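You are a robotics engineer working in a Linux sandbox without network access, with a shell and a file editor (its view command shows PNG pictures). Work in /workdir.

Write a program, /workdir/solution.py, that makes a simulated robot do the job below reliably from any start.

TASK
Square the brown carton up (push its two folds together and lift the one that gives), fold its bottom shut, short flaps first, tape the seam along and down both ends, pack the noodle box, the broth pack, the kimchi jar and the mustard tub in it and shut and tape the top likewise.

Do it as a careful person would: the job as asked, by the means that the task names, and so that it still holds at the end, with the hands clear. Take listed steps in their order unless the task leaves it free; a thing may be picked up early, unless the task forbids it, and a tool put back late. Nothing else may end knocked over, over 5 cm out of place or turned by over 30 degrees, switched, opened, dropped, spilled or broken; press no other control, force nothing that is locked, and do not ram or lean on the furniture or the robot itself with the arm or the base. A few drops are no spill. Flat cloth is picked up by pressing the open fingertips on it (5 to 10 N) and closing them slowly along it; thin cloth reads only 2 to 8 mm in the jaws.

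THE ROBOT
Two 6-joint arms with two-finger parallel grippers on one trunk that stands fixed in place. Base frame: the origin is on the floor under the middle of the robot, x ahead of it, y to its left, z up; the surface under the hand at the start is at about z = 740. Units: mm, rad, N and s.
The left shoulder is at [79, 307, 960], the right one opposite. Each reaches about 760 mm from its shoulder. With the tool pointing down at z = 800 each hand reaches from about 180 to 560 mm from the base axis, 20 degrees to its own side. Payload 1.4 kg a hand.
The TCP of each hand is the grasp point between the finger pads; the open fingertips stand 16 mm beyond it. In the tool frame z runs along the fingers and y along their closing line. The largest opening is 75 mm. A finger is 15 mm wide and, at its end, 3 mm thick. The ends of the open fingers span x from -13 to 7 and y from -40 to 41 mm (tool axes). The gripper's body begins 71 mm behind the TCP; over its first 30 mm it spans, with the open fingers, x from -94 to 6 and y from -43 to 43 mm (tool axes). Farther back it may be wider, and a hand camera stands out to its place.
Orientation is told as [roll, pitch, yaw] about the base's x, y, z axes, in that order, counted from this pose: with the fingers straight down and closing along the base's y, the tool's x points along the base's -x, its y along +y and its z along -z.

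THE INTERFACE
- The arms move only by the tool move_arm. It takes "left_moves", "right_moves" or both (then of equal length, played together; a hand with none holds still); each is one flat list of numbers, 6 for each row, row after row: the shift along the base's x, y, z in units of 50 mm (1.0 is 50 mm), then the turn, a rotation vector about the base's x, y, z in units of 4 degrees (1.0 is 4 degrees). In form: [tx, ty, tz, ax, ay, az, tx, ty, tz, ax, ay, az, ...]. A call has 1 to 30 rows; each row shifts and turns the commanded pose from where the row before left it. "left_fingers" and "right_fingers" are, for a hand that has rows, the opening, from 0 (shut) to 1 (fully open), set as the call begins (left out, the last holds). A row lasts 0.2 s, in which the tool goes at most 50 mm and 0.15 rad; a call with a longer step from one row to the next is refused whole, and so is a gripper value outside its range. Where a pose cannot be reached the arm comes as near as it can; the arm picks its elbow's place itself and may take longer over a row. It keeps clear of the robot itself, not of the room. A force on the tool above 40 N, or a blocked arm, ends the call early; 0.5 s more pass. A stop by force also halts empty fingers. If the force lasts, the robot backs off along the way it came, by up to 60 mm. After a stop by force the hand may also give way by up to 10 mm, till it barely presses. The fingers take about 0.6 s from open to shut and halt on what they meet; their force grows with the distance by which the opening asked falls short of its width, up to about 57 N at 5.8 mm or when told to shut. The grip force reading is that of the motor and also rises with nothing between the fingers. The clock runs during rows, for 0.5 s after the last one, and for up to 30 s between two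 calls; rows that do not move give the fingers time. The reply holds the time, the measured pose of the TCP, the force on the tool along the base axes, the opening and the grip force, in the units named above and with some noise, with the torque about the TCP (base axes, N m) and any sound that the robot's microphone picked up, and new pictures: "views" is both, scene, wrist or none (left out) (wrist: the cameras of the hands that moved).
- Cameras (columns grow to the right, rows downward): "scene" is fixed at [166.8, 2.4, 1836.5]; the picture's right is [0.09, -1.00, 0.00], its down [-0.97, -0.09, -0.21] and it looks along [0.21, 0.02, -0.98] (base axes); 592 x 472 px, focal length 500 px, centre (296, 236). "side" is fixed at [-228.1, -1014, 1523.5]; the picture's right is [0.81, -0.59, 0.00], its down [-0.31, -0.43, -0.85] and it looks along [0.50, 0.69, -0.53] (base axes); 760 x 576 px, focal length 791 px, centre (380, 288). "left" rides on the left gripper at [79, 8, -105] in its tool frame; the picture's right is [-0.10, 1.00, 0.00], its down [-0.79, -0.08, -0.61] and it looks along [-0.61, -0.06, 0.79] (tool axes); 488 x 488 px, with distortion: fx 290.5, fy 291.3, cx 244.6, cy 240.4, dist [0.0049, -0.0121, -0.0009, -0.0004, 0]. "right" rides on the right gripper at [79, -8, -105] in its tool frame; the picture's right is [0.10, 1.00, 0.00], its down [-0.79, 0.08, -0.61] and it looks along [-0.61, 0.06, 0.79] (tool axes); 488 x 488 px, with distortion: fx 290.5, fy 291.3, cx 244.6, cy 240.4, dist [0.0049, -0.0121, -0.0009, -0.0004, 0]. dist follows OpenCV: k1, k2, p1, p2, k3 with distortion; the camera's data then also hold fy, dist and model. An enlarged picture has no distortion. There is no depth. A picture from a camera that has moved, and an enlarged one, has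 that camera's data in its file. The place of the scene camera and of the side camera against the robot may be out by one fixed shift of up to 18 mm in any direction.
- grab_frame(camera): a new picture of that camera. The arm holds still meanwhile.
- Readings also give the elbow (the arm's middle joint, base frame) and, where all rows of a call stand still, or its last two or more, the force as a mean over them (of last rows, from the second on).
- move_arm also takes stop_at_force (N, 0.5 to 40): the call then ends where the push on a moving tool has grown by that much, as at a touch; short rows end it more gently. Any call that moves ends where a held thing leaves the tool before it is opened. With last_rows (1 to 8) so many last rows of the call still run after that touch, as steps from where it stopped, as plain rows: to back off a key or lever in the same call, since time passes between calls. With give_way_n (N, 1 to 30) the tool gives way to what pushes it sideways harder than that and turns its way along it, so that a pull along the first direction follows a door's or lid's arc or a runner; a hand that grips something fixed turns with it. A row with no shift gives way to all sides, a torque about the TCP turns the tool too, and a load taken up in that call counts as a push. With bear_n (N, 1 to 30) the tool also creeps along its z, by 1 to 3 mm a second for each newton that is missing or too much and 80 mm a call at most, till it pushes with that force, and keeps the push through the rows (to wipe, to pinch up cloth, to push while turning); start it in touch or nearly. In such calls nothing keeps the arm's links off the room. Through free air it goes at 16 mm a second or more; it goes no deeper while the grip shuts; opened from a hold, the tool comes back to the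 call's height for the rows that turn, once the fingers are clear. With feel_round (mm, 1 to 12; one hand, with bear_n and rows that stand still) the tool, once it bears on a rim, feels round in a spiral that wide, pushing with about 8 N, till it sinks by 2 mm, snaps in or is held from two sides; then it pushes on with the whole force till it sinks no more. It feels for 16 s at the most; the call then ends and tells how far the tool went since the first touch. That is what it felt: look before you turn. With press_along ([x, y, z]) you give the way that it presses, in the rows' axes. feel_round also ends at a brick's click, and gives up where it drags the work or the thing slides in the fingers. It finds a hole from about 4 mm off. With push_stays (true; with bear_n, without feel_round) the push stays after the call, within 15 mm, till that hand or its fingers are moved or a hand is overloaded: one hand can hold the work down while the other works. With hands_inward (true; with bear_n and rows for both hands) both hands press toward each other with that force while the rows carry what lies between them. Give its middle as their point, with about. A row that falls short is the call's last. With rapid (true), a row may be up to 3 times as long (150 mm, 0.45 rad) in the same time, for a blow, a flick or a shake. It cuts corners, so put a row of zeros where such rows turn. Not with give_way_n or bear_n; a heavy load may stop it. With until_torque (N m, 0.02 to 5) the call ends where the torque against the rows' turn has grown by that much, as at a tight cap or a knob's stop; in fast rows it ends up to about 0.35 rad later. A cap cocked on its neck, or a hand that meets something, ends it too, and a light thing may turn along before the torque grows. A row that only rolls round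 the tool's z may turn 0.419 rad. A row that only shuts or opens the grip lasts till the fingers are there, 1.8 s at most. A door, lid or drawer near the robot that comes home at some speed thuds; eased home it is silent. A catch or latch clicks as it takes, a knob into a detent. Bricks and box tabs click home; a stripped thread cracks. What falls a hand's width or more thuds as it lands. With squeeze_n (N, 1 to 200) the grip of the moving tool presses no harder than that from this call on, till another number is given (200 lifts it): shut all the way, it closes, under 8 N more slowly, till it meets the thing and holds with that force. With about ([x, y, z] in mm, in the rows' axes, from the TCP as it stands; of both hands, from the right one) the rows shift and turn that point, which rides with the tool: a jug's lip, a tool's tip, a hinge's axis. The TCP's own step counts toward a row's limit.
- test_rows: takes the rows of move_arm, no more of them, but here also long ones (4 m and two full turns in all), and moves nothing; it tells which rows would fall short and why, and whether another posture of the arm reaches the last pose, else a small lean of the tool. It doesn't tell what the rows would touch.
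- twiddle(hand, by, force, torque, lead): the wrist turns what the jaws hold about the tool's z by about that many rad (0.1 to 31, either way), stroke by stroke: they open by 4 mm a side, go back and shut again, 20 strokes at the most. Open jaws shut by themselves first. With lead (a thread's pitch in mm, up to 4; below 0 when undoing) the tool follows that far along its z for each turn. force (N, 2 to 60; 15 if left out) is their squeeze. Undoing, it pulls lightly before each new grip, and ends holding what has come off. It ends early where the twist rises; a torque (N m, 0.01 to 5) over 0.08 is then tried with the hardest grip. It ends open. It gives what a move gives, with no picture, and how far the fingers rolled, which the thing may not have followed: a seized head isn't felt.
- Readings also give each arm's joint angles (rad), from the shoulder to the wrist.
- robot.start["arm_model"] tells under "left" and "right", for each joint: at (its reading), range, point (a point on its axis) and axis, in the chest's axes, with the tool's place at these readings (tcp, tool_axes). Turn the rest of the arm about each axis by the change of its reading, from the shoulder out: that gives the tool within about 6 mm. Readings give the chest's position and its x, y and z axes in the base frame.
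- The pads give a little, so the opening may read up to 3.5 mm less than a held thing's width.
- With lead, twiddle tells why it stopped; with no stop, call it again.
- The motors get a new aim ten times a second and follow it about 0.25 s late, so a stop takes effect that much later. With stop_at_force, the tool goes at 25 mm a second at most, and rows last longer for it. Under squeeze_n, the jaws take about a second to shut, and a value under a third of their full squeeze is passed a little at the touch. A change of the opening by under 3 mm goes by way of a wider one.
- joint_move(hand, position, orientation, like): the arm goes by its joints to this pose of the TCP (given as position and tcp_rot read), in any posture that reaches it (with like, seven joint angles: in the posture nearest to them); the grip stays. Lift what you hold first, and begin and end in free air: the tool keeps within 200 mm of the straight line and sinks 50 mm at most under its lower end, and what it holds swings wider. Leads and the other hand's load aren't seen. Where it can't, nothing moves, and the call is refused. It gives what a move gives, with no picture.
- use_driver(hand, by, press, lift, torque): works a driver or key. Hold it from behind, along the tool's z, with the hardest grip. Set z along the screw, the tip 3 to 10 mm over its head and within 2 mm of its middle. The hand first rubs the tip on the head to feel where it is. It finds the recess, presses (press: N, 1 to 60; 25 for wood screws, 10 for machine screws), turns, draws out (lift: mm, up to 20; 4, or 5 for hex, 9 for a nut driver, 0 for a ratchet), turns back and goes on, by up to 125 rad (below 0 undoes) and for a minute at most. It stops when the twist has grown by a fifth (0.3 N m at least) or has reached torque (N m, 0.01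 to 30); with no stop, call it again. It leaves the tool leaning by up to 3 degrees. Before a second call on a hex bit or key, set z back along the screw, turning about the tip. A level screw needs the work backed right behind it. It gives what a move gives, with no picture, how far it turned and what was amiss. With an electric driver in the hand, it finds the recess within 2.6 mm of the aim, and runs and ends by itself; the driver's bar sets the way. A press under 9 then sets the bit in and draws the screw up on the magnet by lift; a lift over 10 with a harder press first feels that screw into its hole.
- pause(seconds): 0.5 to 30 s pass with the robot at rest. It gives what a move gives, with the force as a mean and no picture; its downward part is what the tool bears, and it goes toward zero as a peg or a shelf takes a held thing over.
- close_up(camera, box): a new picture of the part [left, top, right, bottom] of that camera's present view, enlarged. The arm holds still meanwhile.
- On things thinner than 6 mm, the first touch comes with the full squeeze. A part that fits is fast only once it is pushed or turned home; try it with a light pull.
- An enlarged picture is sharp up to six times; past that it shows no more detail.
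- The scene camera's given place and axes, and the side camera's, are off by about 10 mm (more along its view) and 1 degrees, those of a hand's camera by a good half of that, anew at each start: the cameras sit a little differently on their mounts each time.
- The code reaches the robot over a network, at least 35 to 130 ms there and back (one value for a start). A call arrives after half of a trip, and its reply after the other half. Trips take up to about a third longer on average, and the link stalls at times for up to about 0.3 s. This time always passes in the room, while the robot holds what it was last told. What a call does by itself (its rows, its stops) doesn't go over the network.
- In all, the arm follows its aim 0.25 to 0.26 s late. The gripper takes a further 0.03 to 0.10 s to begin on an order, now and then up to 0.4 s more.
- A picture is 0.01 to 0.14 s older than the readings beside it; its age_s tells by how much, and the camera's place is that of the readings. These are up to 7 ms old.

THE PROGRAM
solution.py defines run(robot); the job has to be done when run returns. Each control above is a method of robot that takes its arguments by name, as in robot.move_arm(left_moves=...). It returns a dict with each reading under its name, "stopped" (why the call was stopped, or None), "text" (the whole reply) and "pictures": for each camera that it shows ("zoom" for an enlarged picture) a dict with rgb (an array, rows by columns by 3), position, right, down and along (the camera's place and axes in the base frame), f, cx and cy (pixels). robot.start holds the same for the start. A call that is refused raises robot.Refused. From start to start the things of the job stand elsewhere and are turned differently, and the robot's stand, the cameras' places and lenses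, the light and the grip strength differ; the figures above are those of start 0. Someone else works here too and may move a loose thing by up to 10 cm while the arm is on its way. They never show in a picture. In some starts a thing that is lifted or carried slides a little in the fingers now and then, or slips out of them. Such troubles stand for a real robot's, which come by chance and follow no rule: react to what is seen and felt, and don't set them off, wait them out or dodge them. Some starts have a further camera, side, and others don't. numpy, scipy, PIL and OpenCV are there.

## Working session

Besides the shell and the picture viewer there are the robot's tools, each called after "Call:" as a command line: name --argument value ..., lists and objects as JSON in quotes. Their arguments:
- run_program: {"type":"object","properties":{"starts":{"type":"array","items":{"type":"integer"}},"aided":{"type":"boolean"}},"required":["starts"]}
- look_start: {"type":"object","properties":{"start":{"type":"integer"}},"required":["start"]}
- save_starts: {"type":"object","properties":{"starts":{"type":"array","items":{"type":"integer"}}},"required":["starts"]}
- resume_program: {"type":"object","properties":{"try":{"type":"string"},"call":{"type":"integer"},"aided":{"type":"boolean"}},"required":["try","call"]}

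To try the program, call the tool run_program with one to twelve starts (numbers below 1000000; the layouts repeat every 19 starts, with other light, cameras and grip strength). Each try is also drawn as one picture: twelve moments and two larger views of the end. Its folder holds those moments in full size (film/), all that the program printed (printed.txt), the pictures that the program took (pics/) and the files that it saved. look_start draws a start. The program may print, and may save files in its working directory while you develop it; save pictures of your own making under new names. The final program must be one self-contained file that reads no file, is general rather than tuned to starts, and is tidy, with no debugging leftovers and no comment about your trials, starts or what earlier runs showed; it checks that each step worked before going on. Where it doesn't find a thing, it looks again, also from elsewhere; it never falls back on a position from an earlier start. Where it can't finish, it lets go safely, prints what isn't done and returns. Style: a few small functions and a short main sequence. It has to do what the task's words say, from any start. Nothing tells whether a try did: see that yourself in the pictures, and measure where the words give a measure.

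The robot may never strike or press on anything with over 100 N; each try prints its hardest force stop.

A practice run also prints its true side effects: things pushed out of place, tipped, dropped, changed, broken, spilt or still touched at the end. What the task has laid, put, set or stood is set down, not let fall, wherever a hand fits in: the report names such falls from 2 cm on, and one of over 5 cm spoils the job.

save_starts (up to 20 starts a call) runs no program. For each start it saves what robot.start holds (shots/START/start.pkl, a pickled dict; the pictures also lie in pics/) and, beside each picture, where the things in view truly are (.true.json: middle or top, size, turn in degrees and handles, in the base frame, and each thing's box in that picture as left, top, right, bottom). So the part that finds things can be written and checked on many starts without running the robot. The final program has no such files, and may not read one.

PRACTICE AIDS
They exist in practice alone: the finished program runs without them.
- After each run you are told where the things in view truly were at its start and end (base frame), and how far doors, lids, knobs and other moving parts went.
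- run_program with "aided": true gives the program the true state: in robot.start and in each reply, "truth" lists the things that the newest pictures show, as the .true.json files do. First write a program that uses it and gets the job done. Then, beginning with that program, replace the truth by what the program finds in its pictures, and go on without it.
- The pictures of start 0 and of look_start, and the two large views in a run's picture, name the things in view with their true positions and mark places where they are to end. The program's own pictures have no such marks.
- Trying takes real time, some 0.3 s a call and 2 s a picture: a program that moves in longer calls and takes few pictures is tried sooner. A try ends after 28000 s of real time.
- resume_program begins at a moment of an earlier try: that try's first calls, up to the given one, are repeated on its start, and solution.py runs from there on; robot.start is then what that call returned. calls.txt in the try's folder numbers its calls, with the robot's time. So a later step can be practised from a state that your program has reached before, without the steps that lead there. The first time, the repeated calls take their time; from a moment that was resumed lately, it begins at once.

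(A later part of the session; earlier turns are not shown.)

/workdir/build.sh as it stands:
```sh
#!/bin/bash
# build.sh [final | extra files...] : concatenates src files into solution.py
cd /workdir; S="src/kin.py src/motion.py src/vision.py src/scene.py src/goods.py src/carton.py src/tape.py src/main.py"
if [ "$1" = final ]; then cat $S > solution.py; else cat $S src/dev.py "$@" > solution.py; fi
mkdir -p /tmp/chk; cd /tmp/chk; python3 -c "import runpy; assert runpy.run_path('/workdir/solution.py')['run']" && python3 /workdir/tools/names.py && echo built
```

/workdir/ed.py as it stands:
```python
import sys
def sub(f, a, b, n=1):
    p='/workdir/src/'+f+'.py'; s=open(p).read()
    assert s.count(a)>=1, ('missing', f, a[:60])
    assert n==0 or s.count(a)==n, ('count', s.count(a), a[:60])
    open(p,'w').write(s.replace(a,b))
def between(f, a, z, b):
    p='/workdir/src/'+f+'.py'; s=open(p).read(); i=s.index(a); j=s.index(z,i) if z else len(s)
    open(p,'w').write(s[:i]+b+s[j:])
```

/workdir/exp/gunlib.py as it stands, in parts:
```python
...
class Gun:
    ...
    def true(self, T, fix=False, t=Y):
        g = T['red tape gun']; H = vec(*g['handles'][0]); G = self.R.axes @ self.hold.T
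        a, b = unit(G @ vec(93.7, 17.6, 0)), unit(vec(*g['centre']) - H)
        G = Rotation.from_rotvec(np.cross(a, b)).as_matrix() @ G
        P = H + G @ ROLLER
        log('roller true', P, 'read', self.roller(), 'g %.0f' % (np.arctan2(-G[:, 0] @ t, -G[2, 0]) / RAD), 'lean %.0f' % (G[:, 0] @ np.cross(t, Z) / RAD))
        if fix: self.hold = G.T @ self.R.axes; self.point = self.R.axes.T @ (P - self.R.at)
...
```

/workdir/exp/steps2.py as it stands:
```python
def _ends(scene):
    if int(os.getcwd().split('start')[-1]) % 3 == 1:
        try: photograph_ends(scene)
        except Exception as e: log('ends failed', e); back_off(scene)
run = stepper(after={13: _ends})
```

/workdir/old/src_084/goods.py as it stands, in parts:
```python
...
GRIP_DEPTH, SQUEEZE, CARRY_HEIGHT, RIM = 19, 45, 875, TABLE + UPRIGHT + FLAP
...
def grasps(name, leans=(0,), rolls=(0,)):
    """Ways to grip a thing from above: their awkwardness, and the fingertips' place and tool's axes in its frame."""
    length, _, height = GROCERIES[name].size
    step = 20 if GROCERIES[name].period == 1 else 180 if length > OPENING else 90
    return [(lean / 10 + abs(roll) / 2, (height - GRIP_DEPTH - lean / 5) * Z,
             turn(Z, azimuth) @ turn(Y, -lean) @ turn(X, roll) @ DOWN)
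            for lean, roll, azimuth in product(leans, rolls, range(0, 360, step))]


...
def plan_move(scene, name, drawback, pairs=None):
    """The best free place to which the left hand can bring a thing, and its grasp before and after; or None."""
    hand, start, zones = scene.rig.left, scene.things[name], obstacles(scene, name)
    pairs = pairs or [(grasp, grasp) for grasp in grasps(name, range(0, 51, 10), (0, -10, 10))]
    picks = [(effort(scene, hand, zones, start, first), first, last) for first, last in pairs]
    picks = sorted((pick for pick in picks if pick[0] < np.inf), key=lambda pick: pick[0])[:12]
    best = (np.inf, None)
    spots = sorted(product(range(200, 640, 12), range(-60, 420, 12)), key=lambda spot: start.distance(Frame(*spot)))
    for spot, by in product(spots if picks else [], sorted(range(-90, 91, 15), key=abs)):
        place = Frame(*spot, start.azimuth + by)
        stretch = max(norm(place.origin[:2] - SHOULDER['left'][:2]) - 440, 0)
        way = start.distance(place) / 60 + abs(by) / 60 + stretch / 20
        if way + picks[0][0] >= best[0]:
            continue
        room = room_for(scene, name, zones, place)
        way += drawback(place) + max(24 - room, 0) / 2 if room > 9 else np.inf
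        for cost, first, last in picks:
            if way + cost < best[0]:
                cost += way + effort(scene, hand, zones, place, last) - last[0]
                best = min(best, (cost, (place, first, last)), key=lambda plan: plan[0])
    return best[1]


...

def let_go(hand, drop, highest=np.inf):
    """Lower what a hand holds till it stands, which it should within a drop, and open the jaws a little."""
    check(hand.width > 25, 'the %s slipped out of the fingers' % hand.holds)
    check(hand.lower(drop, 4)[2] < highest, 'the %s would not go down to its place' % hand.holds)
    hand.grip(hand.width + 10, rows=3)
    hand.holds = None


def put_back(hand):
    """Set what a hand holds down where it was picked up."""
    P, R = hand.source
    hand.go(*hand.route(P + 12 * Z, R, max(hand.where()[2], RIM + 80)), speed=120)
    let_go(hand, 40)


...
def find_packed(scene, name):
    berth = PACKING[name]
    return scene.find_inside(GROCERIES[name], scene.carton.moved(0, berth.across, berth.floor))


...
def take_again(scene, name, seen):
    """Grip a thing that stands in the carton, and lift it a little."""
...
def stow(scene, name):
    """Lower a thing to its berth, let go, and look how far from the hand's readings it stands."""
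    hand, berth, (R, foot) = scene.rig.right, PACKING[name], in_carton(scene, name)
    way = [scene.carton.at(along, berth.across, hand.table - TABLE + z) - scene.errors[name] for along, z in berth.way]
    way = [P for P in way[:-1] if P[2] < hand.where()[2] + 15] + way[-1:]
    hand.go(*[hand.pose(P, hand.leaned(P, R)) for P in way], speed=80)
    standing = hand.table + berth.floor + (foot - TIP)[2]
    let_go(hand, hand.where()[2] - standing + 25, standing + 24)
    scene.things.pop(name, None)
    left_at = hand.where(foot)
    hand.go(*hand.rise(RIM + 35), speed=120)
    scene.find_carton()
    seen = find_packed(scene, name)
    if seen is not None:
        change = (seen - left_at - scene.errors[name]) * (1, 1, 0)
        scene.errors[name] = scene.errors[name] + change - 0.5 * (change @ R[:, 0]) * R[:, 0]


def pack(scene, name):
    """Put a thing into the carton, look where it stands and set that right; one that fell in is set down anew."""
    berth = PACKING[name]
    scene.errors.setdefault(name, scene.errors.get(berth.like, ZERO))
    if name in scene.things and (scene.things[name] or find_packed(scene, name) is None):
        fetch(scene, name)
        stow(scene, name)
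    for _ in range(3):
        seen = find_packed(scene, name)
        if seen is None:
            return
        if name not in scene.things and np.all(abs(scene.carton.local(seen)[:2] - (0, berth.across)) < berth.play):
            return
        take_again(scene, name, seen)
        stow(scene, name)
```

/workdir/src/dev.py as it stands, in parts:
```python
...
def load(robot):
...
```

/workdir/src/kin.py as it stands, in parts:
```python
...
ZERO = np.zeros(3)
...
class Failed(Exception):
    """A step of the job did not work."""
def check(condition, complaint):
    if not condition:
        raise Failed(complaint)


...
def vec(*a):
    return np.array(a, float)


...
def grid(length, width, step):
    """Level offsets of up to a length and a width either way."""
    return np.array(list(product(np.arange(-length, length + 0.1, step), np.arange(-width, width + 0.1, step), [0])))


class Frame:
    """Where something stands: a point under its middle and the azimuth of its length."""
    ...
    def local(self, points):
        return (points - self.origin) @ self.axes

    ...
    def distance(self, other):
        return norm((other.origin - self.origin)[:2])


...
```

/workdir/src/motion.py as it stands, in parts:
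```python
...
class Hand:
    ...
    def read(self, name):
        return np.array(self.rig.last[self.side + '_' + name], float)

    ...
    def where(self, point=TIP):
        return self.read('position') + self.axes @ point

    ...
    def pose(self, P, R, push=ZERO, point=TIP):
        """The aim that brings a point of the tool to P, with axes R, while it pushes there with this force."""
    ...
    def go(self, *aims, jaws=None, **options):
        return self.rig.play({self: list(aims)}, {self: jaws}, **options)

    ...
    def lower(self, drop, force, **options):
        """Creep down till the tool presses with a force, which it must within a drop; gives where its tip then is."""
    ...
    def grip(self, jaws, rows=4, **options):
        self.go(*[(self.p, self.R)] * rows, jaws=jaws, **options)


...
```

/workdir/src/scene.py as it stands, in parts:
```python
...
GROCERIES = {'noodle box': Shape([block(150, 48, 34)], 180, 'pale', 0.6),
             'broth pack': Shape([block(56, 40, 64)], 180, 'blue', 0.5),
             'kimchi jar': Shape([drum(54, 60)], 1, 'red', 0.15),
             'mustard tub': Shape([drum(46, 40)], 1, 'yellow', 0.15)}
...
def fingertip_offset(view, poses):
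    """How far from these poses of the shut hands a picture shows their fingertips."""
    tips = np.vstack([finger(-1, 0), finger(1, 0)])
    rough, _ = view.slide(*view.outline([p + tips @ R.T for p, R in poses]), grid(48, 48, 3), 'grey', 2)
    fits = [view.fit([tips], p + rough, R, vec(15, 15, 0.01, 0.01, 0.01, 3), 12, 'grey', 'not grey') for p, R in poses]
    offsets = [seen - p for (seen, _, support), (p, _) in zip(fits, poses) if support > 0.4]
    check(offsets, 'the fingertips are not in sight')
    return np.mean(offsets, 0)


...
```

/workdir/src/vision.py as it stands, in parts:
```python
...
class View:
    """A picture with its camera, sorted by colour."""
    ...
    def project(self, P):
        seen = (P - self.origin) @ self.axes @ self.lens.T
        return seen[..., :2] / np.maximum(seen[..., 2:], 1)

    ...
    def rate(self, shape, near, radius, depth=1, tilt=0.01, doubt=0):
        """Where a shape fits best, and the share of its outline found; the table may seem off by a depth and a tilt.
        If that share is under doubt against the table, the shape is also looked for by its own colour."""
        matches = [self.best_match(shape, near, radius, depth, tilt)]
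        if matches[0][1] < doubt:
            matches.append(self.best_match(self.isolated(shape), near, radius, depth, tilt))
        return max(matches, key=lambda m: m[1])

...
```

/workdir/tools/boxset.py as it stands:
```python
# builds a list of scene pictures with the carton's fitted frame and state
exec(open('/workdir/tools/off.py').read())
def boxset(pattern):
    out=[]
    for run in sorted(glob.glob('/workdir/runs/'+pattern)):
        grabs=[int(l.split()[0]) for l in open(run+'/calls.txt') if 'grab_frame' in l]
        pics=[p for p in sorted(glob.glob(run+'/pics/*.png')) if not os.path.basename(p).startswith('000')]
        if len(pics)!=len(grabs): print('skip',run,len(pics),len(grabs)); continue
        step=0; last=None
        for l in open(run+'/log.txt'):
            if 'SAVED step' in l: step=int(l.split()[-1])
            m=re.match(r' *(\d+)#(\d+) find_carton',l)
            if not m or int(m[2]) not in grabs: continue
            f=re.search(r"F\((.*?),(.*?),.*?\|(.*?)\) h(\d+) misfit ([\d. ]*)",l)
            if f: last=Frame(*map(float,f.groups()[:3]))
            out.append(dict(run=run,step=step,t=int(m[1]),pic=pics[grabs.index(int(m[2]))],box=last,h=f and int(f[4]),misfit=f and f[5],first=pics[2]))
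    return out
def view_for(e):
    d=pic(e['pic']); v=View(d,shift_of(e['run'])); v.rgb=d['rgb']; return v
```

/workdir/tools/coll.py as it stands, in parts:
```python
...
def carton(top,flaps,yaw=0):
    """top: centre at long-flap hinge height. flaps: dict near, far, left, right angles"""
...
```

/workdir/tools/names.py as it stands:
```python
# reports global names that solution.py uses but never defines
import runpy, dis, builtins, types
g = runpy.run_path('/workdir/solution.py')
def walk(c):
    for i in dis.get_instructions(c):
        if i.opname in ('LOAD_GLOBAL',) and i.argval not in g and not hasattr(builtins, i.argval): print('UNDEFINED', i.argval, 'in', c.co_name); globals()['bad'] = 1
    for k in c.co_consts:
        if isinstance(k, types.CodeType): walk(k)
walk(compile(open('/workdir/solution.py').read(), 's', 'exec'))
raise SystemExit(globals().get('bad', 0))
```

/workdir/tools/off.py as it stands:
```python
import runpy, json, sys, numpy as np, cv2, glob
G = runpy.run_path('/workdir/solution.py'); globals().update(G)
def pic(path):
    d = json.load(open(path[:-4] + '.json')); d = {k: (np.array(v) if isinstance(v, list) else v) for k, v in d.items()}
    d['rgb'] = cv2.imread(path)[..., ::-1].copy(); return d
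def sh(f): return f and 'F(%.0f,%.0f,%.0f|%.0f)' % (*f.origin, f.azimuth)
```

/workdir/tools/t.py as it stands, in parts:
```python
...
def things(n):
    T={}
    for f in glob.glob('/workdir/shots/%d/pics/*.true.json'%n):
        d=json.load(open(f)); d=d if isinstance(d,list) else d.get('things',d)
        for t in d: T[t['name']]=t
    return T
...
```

View /workdir/view/a.png

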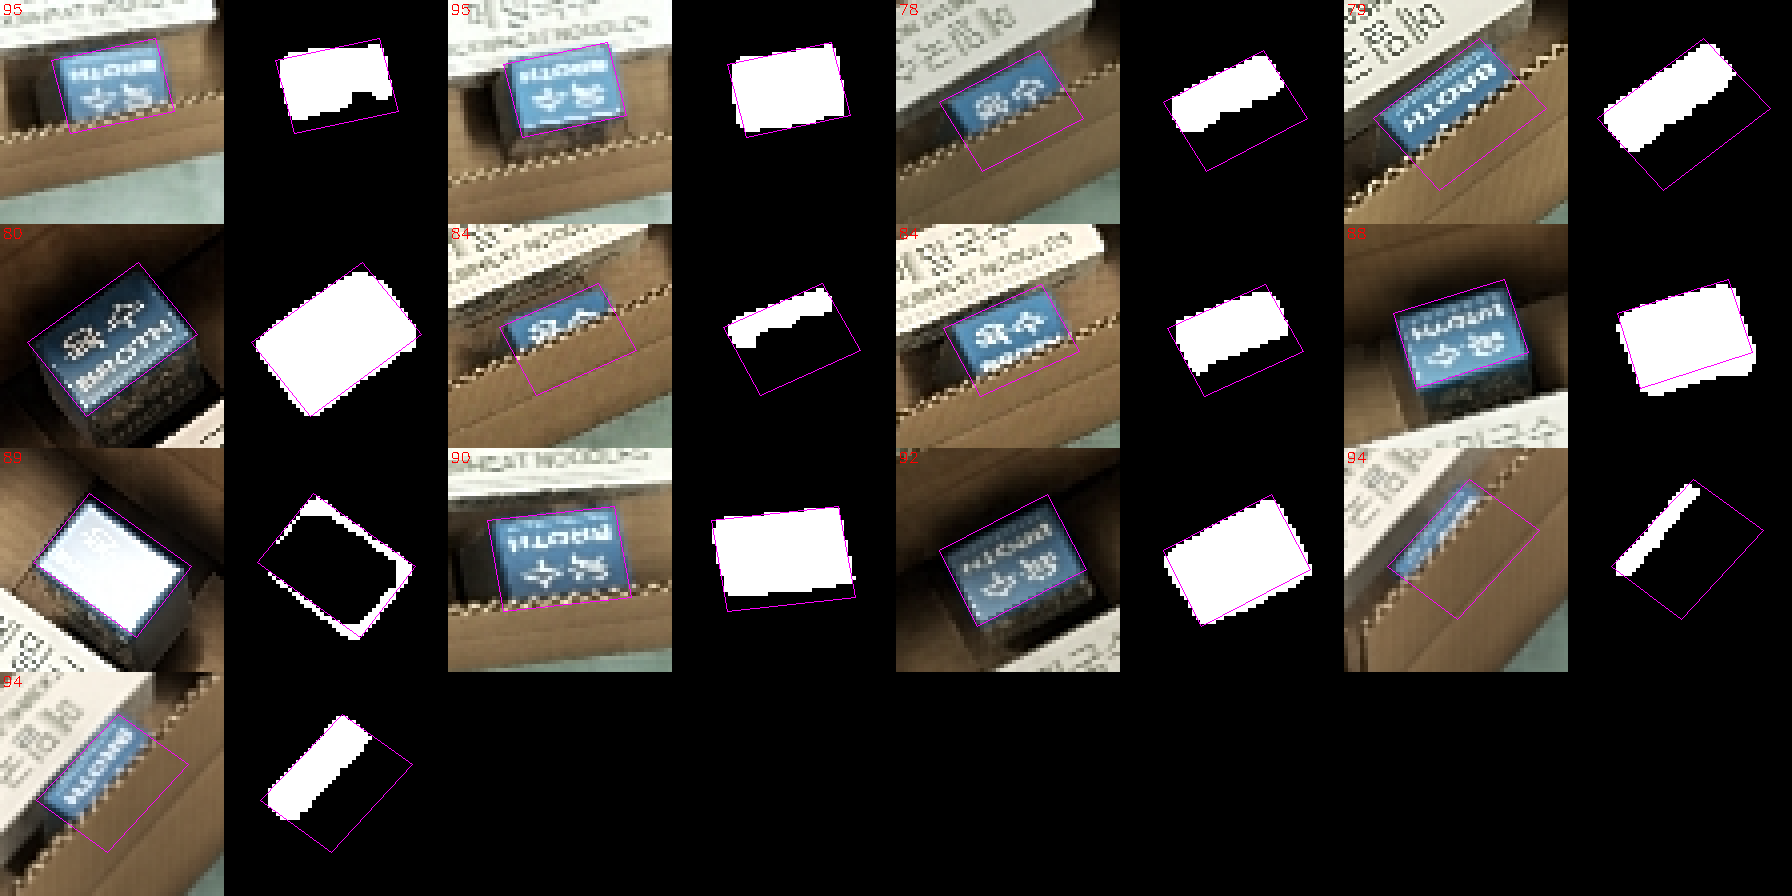

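Call:
save_starts --starts '[200,201,202,203,204,205,206,207,208,209,210,211,212,213,214,215,216,217,218,219]'

```text
shots/200: start.pkl, pics/000_scene.true.json, pics/000_right.true.json, pics/000_left.true.json, pics/000_side.true.json
shots/201: start.pkl, pics/000_scene.true.json, pics/000_right.true.json, pics/000_left.true.json, pics/000_side.true.json
shots/202: start.pkl, pics/000_scene.true.json, pics/000_right.true.json, pics/000_left.true.json, pics/000_side.true.json
shots/203: start.pkl, pics/000_scene.true.json, pics/000_right.true.json, pics/000_left.true.json, pics/000_side.true.json
shots/204: start.pkl, pics/000_scene.true.json, pics/000_right.true.json, pics/000_left.true.json, pics/000_side.true.json
shots/205: start.pkl, pics/000_scene.true.json, pics/000_right.true.json, pics/000_left.true.json, pics/000_side.true.json
shots/206: start.pkl, pics/000_scene.true.json, pics/000_right.true.json, pics/000_left.true.json, pics/000_side.true.json
shots/207: start.pkl, pics/000_scene.true.json, pics/000_right.true.json, pics/000_left.true.json, pics/000_side.true.json
shots/208: start.pkl, pics/000_scene.true.json, pics/000_right.true.json, pics/000_left.true.json, pics/000_side.true.json
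shots/209: start.pkl, pics/000_scene.true.json, pics/000_right.true.json, pics/000_left.true.json, pics/000_side.true.json
shots/210: start.pkl, pics/000_scene.true.json, pics/000_right.true.json, pics/000_left.true.json, pics/000_side.true.json
shots/211: start.pkl, pics/000_scene.true.json, pics/000_right.true.json, pics/000_left.true.json, pics/000_side.true.json
shots/212: start.pkl, pics/000_scene.true.json, pics/000_right.true.json, pics/000_left.true.json, pics/000_side.true.json
shots/213: start.pkl, pics/000_scene.true.json, pics/000_right.true.json, pics/000_left.true.json, pics/000_side.true.json
shots/214: start.pkl, pics/000_scene.true.json, pics/000_right.true.json, pics/000_left.true.json, pics/000_side.true.json
shots/215: start.pkl, pics/000_scene.true.json, pics/000_right.true.json, pics/000_left.true.json, pics/000_side.true.json
shots/216: start.pkl, pics/000_scene.true.json, pics/000_right.true.json, pics/000_left.true.json, pics/000_side.true.json
shots/217: start.pkl, pics/000_scene.true.json, pics/000_right.true.json, pics/000_left.true.json, pics/000_side.true.json
shots/218: start.pkl, pics/000_scene.true.json, pics/000_right.true.json, pics/000_left.true.json, pics/000_side.true.json
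shots/219: start.pkl, pics/000_scene.true.json, pics/000_right.true.json, pics/000_left.true.json, pics/000_side.true.json
```

```bash
cd /workdir && cat > /tmp/e.py <<'E'
exec(open('/workdir/ed.py').read())
sub('goods', "(height - GRIP_DEPTH - lean / 5) * Z,", "(height - GRIP_DEPTH - lean / 5 + 3 * (abs(roll) > 10)) * Z,")
sub('goods', "grasps(name, range(0, 51, 10), (0, -10, 10))", "grasps(name, range(0, 51, 10), (0, -10, 10, -18, 18))")
between('goods', "def let_go(", "def put_back", '''def let_go(hand, drop, highest=np.inf, dodge=ZERO):
    """Lower what a hand holds till it stands, which it should within a drop, and open the jaws a little.
    Where it is held up above a height, it is lifted and shifted by a dodge."""
    check(hand.width > 25, 'the %s slipped out of the fingers' % hand.holds)
    for dodges_left in (2, 1, 0):
        P = hand.lower(drop, 4)
        if P[2] < highest + 10 * (not dodges_left):
            hand.grip(hand.width + 10, rows=3)
            hand.holds = None
            return
        hand.go(hand.pose(P + 6 * Z, hand.axes), hand.pose(P + 6 * Z + dodge, hand.axes), speed=50)
    raise Failed('the %s would not go down to its place' % hand.holds)


''')
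sub('goods', "    let_go(hand, hand.where()[2] - standing + 25, standing + 24)\n",
 "    let_go(hand, hand.where()[2] - standing + 30, standing + 14, 6 * np.sign(berth.across) * scene.carton.across)\n")
between('goods', "    for _ in range(3):\n        seen = find_packed", None, '''    while scene.regrips[name] < 3:
        seen = find_packed(scene, name)
        if seen is None:
            break
        if name not in scene.things and np.all(abs(scene.carton.local(seen)[:2] - (0, berth.across)) < berth.play):
            break
        scene.regrips[name] += 1
        take_again(scene, name, seen)
        stow(scene, name)
    scene.things.pop(name, None)
''')
E
python3 /tmp/e.py; ./build.sh final; tail -22 src/goods.py; head -c 900 shots/200/pics/000_scene.true.json; ls runs | awk -F_start '{print $2}' | sort -n | uniq | wc -l
```

```text
built
    if seen is not None:
        change = (seen - left_at - scene.errors[name]) * (1, 1, 0)
        scene.errors[name] = scene.errors[name] + change - 0.5 * (change @ R[:, 0]) * R[:, 0]


def pack(scene, name):
    """Put a thing into the carton, look where it stands and set that right; one that fell in is set down anew."""
    berth = PACKING[name]
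    scene.errors.setdefault(name, scene.errors.get(berth.like, ZERO))
    if name in scene.things and (scene.things[name] or find_packed(scene, name) is None):
        fetch(scene, name)
        stow(scene, name)
    while scene.regrips[name] < 3:
        seen = find_packed(scene, name)
        if seen is None:
            break
        if name not in scene.things and np.all(abs(scene.carton.local(seen)[:2] - (0, berth.across)) < berth.play):
            break
        scene.regrips[name] += 1
        take_again(scene, name, seen)
        stow(scene, name)
    scene.things.pop(name, None)
{"time_s": 0.0, "things": [{"name": "noodle box", "centre": [396.0, 88.0, 757.0], "size": [150.0, 48.0, 34.0], "yaw": 0.0, "tilt": 0, "foot_top_z": [740.0, 774.0], "box": [265, 256, 296, 337]}, {"name": "brown carton inside", "top": [400.0, -175.0, 818.0], "size": [208.0, 138.0], "yaw": -90.0}, {"name": "broth pack", "centre": [619.0, 63.0, 772.0], "size": [56.0, 40.0, 64.0], "yaw": -35.0, "tilt": 0, "foot_top_z": [740.0, 804.0], "box": [269, 170, 299, 212]}, {"name": "kimchi jar", "centre": [408.0, -4.0, 770.0], "size": [54.0, 54.0, 60.0], "yaw": -122.0, "tilt": 0, "foot_top_z": [740.0, 800.0], "box": [313, 265, 342, 301]}, {"name": "mustard tub", "centre": [546.0, 166.0, 760.0], "size": [46.0, 46.0, 40.0], "yaw": 133.0, "tilt": 0, "foot_top_z": [740.0, 780.0], "box": [224, 215, 248, 242]}, {"name": "tie ring", "centre": [358.0, 435.0, 746.0], "size": [131.0, 130.0, 12.0], "yaw": -45.0,87
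```

```bash
cd /workdir && cat > /tmp/a.py <<'E'
exec(open('/workdir/tools/off.py').read())
import os, multiprocessing as mp
cv2.setNumThreads(1)
T={}
for d in glob.glob('/workdir/shots/*'):
    n=int(os.path.basename(d))
    for t in json.load(open(d+'/pics/000_scene.true.json'))['things']:
        if t['name'] in GROCERIES: T[n%19,t['name']]=t
S={}
for d in sorted(glob.glob('/workdir/runs/*_start*')):
    n=int(d.split('start')[-1]); f=sorted(glob.glob(d+'/pics/*_scene.png'))
    if len(f)>3 and int(d.split('/')[-1][:3])>45 and os.path.basename(f[1])[:3]=='002': S[n]=f[1]
for n in range(200,220): S[n]='/workdir/shots/%d/pics/000_scene.png'%n
def job(n):
    v=View(pic(S[n])); out=[]
    for name,shape in GROCERIES.items():
        t=T.get((n%19,name))
        if not t: continue
        f,s=v.rate(shape,Frame(430,130),330)
        out.append((name[:3],round(s,2),f and round(f.distance(Frame(*t['centre'][:2])))))
    return n,out
with mp.Pool(2) as p: R=p.map(job,sorted(S))
print(len(R))
for n,out in R:
    bad=[o for o in out if o[1]<0.6 or o[2]>35]
    if bad: print(n,n%19,bad)
print(np.percentile([o[1] for n,out in R for o in out],(5,10,25,50)))
E
time OMP_NUM_THREADS=1 python3 /tmp/a.py
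```

```text
Traceback (most recent call last):
  File "/tmp/a.py", line 22, in <module>
    with mp.Pool(2) as p: R=p.map(job,sorted(S))
                            ~~~~~^^^^^^^^^^^^^^^
_pickle.PicklingError: Can't pickle <function job at 0x7f1b6172b2e0>: import of module '<run_path>' failed

real	0m0.532s
user	0m0.437s
sys	0m0.078s
```

```bash
cd /workdir && sed -i 's/globals().update(G)/globals().update({k: v for k, v in G.items() if not k.startswith("__")})/' tools/off.py && time OMP_NUM_THREADS=1 timeout 200 python3 /tmp/a.py
```

```text
103
30 11 [('kim', np.float64(0.42), 17)]
33 14 [('noo', np.float64(1.19), 38), ('bro', np.float64(1.08), 36), ('kim', np.float64(0.89), 36), ('mus', np.float64(1.07), 37)]
37 18 [('kim', np.float64(0.54), 25)]
70 13 [('noo', np.float64(1.02), 36), ('mus', np.float64(0.96), 37)]
82 6 [('kim', np.float64(0.54), 1)]
89 13 [('kim', np.float64(0.57), 4)]
201 11 [('noo', np.float64(0.67), 290), ('bro', np.float64(0.27), 240)]
205 15 [('bro', np.float64(0.32), 189), ('kim', np.float64(0.46), 10), ('mus', 0, None)]
208 18 [('noo', np.float64(1.22), 55), ('bro', np.float64(1.0), 54), ('kim', np.float64(0.93), 53), ('mus', np.float64(1.0), 54)]
210 1 [('noo', np.float64(0.53), 24), ('bro', np.float64(0.36), 232), ('kim', np.float64(0.37), 32), ('mus', np.float64(0.38), 30)]
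215 6 [('noo', np.float64(0.49), 313)]
217 8 [('bro', np.float64(0.23), 223)]
[0.7255 0.84   0.96   1.    ]
real	0m30.334s
user	0m57.521s
sys	0m0.898s
```

```bash
cd /workdir && cat > /tmp/b.py <<'E'
exec(open('/workdir/tools/off.py').read())
ims=[]
for f in ['/workdir/shots/%d/pics/000_scene.png'%n for n in (210,205,215,201)]+[sorted(glob.glob('/workdir/runs/*_start30/pics/002_scene.png'))[-1]]:
    p=pic(f); v=View(p); u=v.project(vec(430,100,740)).astype(int); x,y=np.clip(u,150,(442,322))
    c=lambda a:cv2.resize(a[y-150:y+150,x-150:x+150],None,fx=1.3,fy=1.3,interpolation=cv2.INTER_NEAREST)
    m=v.masks; col=np.zeros_like(p['rgb'])
    for k,rgb in (('thing',(120,120,120)),('table',(0,90,0)),('pale',(255,255,255)),('blue',(255,0,0)),('red',(0,0,255)),('yellow',(0,255,255))): col[m[k]>0]=rgb
    ims.append(np.vstack([c(p['rgb'][...,::-1]),c(col)]))
cv2.imwrite('/workdir/view/a.png',np.hstack(ims))
for n in range(200,220):
    v=View(pic('/workdir/shots/%d/pics/000_scene.png'%n)); o=[]
    for t in json.load(open('/workdir/shots/%d/pics/000_scene.true.json'%n))['things']:
        if t['name'] in GROCERIES:
            f,s=v.rate(GROCERIES[t['name']],Frame(*t['centre'][:2]),80)
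            if s>.7: o.append(f.origin[:2]-t['centre'][:2])
    print(n,np.round(np.median(o,0)) if o else None,end='; ')
E
python3 /tmp/b.py; echo; grep -h place_camera runs/0[678]*/log.txt | sed 's/.*None//' | sort -u | tr '\n' ' '
```

```text
200 [-20.  -1.]; 201 [12.  2.]; 202 [-11.   6.]; 203 [-6.  7.]; 204 [-6. 13.]; 205 [-2. 11.]; 206 [-13.   8.]; 207 [-7. 23.]; 208 [-10.  53.]; 209 [14. 15.]; 210 [ -3. -29.]; 211 [-15.   5.]; 212 [16. 14.]; 213 [-8. 13.]; 214 [ 21. -12.]; 215 [-3. -6.]; 216 [-8.  3.]; 217 [ 3. 17.]; 218 [-3.  9.]; 219 [11. -4.]; 
 [  0  -6 -13]  [  0  28 -13]  [  1  -6 -13]  [  1 -19   2]  [  1 -28  -1]  [  2  -6 -13]  [  2 -16  19]  [  3   5 -19]  [  4 -14  14]  [  5 -13  14]  [  6 -33   7]  [  8 -14  10]  [  9  -7 -12]  [  9  -7 -13]  [  9  26 -18]  [  9 -14  11]  [ -1   2 -19]  [ -1 -17  -3]  [ -1 -24 -16]  [ -2  34 -13]  [ -2 -17 -10]  [ -2 -20   9]  [ -2 -24 -16]  [ -2 -29   2]  [ -4   7 -19]  [ -4 -23   2]  [ -6 -17   5]  [ -6 -23   2]  [ -7  10 -18]  [ -7 -18   5]  [ -9  17 -18]  [ 1  6 -5]  [ 1 12  5]  [ 1 15  0]  [ 10  -7 -13]  [ 10  10 -13]  [ 11   1 -29]  [ 19 -18  11]  [ 2 12 -6]  [ 21   7 -10]  [ 26 -19  11]  [ 4  0 -9]  [ 4 -6  6]  [ 47 -14  -6]  [ 5 -6  6]  [ 5 -7 15]  [ 5 -8 15]  [ 6 -6 -9]  [ 6 15  3]  [ 8 10 -6]  [ 9  5 -5]  [ 9 12  6]  [-1 -1 -4]  [-11  -1 -23]  [-11  -4 -22]  [-11  18  -4]  [-12  30  -8]  [-13   3   9]  [-13   3 -22]  [-13  -6   0]  [-13 -24  13]  [-14   3   9]  [-14  10  18]  [-14  14 -26]  [-14  17  18]  [-14 -12 -20]  [-14 -16 -20]  [-16 -18  -7]  [-17   5  11]  [-17 -12  -7]  [-18  -8 -13]  [-21   8  20]  [-22   8  20]  [-23   8  20]  [-24   2  20]  [-25  -1   4]  [-25 -10   8]  [-3  6  2]  [-3 13  7]  [-33  -8  11]  [-4 -3 -3]  [-4 -7  9]  [-4 20 -7]  [-5 -3 -3]  [-5 -5 -9]  [-5 20 -7]  [-6 19 -9]  [-8  8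 -5]  [-8  9 -5]  [-9  9 13]  [-9 17 -4]  [10  1  7]  [10  3  5]  [10  4  5]  [11  6  6]  [11 -4  6]  [13  2 35]  [14 10  2]  [15  4 -1]  [17  2 -2]  [17 -3 -1]  [22  9 -6]  [27  1  1]  [28  1  1] 
```

View /workdir/view/a.png

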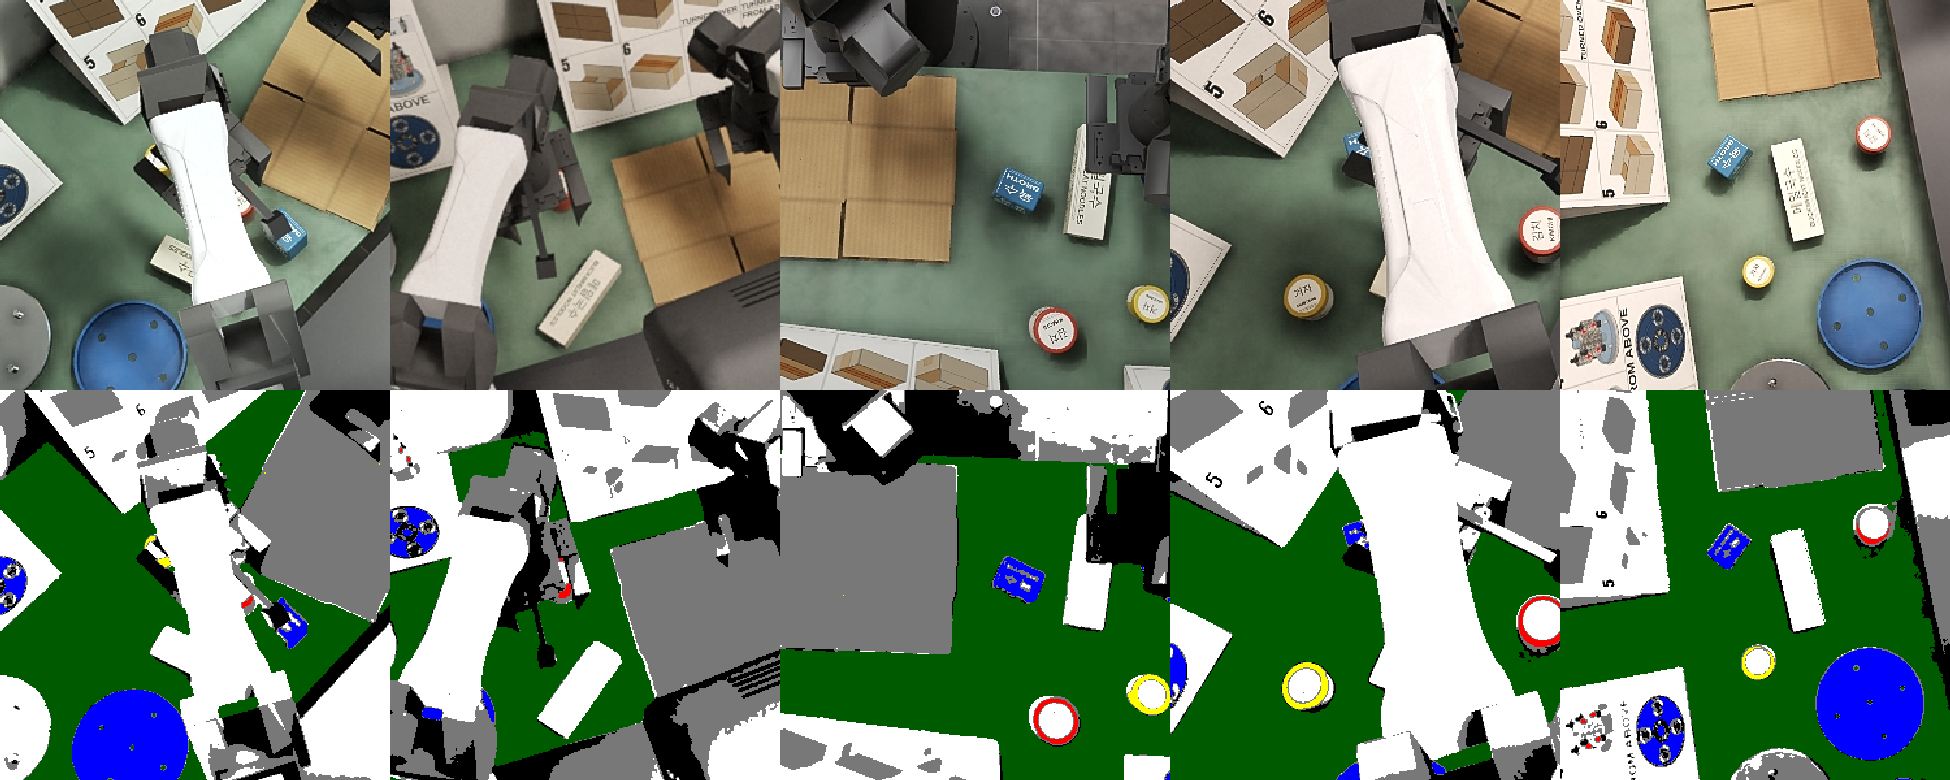

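```bash
cd /workdir && cat > /tmp/e.py <<'E'
exec(open('/workdir/ed.py').read())
sub('scene', "grid(48, 48, 3)", "grid(66, 66, 3)")
E
python3 /tmp/e.py; ./build.sh exp/steps2.py; cat tools/plan.py | head -30; ls states/*_start{7,26,45,64,83}_* 2>/dev/null | tail -30 | tr '\n' ' '; grep -h "SAVED step 7" runs/*_start{64,83}/log.txt
```

```text
built
# offline planning test: the groceries are teleported with noise
exec(open('/workdir/tools/boxset.py').read())
import time
class Robot:
    Refused = KeyError
    def __init__(s):
        s.start = {'t': 0}
        for side, sg in (('left', 1), ('right', -1)):
            p, R = chain(side, vec(sg * 1.1, -0.25, 1.65, 1.35, 0, 0))[1]
            s.start[side + '_position'] = p; s.start[side + '_tcp_rot'] = Rotation.from_matrix(R @ DOWN.T).as_euler('xyz')
if os.environ.get("OLD"):
    OPEN_HAND = np.vstack([filled(block(102, 86, 23, vec(-47, 0, -85)), block(34, 50, 34, vec(80, 0, -139)), block(70, 70, 100, vec(-44, 0, -230))), *OPEN_FINGERS, block(101, 124, 10, vec(-45, 0, -62))])
rng = np.random.default_rng(int(sys.argv[1]) if len(sys.argv) > 1 else 0)
OUT = []
def move_aside(scene, name, drawback):
    t = time.time(); plan = plan_move(scene, name, drawback); check(plan, 'no room for ' + name); place, grasp, _ = plan
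    OUT.append('%s>%d,%d(%.0f%s)' % (name[:3], *place.origin[:2], grasp[0], ' %.0fs' % (time.time() - t) if time.time() - t > 3 else ''))
    scene.things[name] = Frame(*place.origin[:2] + rng.normal(0, 4, 2), place.azimuth + rng.normal(0, 2))
    scene.mark_bare(GROCERIES[name], scene.things[name]); scene.room = 5 * distance_transform_edt(scene.bare); return place
def drag(scene, goal): scene.carton = goal; OUT.append('drag')
def persist(scene, step, *a): step(scene, *a)
Scene.find_carton = lambda s, *a: s.carton
runs = {}
for run in sorted(glob.glob('/workdir/runs/06[5-9]_*') + glob.glob('/workdir/runs/07*_*') + glob.glob('/workdir/runs/081_*')):
    L = open(run + '/log.txt').read() if os.path.exists(run + '/log.txt') else ''
    if 'survey  ->' in L and 'resumed' not in L: runs[int(run.split('start')[1]) % 19] = run, L
for k, (run, L) in sorted(runs.items()):
    if len(sys.argv) > 2 and str(k) not in sys.argv[2:]: continue
    sc = Scene(Rig(Robot())); sc.view = view_of(run, 3); OUT.clear()
    f = sc.view.find(FLAT, sc.carton, 300); sc.carton = Frame(*f.origin[:2], f.azimuth)
states/081_start83_112.npy states/081_start83_112.pkl states/081_start83_12.npy states/081_start83_12.pkl states/081_start83_215.npy states/081_start83_215.pkl states/081_start83_244.npy states/081_start83_244.pkl states/081_start83_276.npy states/081_start83_276.pkl states/081_start83_307.npy states/081_start83_307.pkl states/081_start83_340.npy states/081_start83_340.pkl states/081_start83_374.npy states/081_start83_374.pkl states/081_start83_382.npy states/081_start83_382.pkl states/081_start83_395.npy states/081_start83_395.pkl states/081_start83_584.npy states/081_start83_584.pkl states/081_start83_601.npy states/081_start83_601.pkl states/081_start83_78.npy states/081_start83_78.pkl states/081_start83_91.npy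 states/081_start83_91.pkl states/081_start83_99.npy states/081_start83_99.pkl 512#240 ======== SAVED step 7
536#244 ======== SAVED step 7
```

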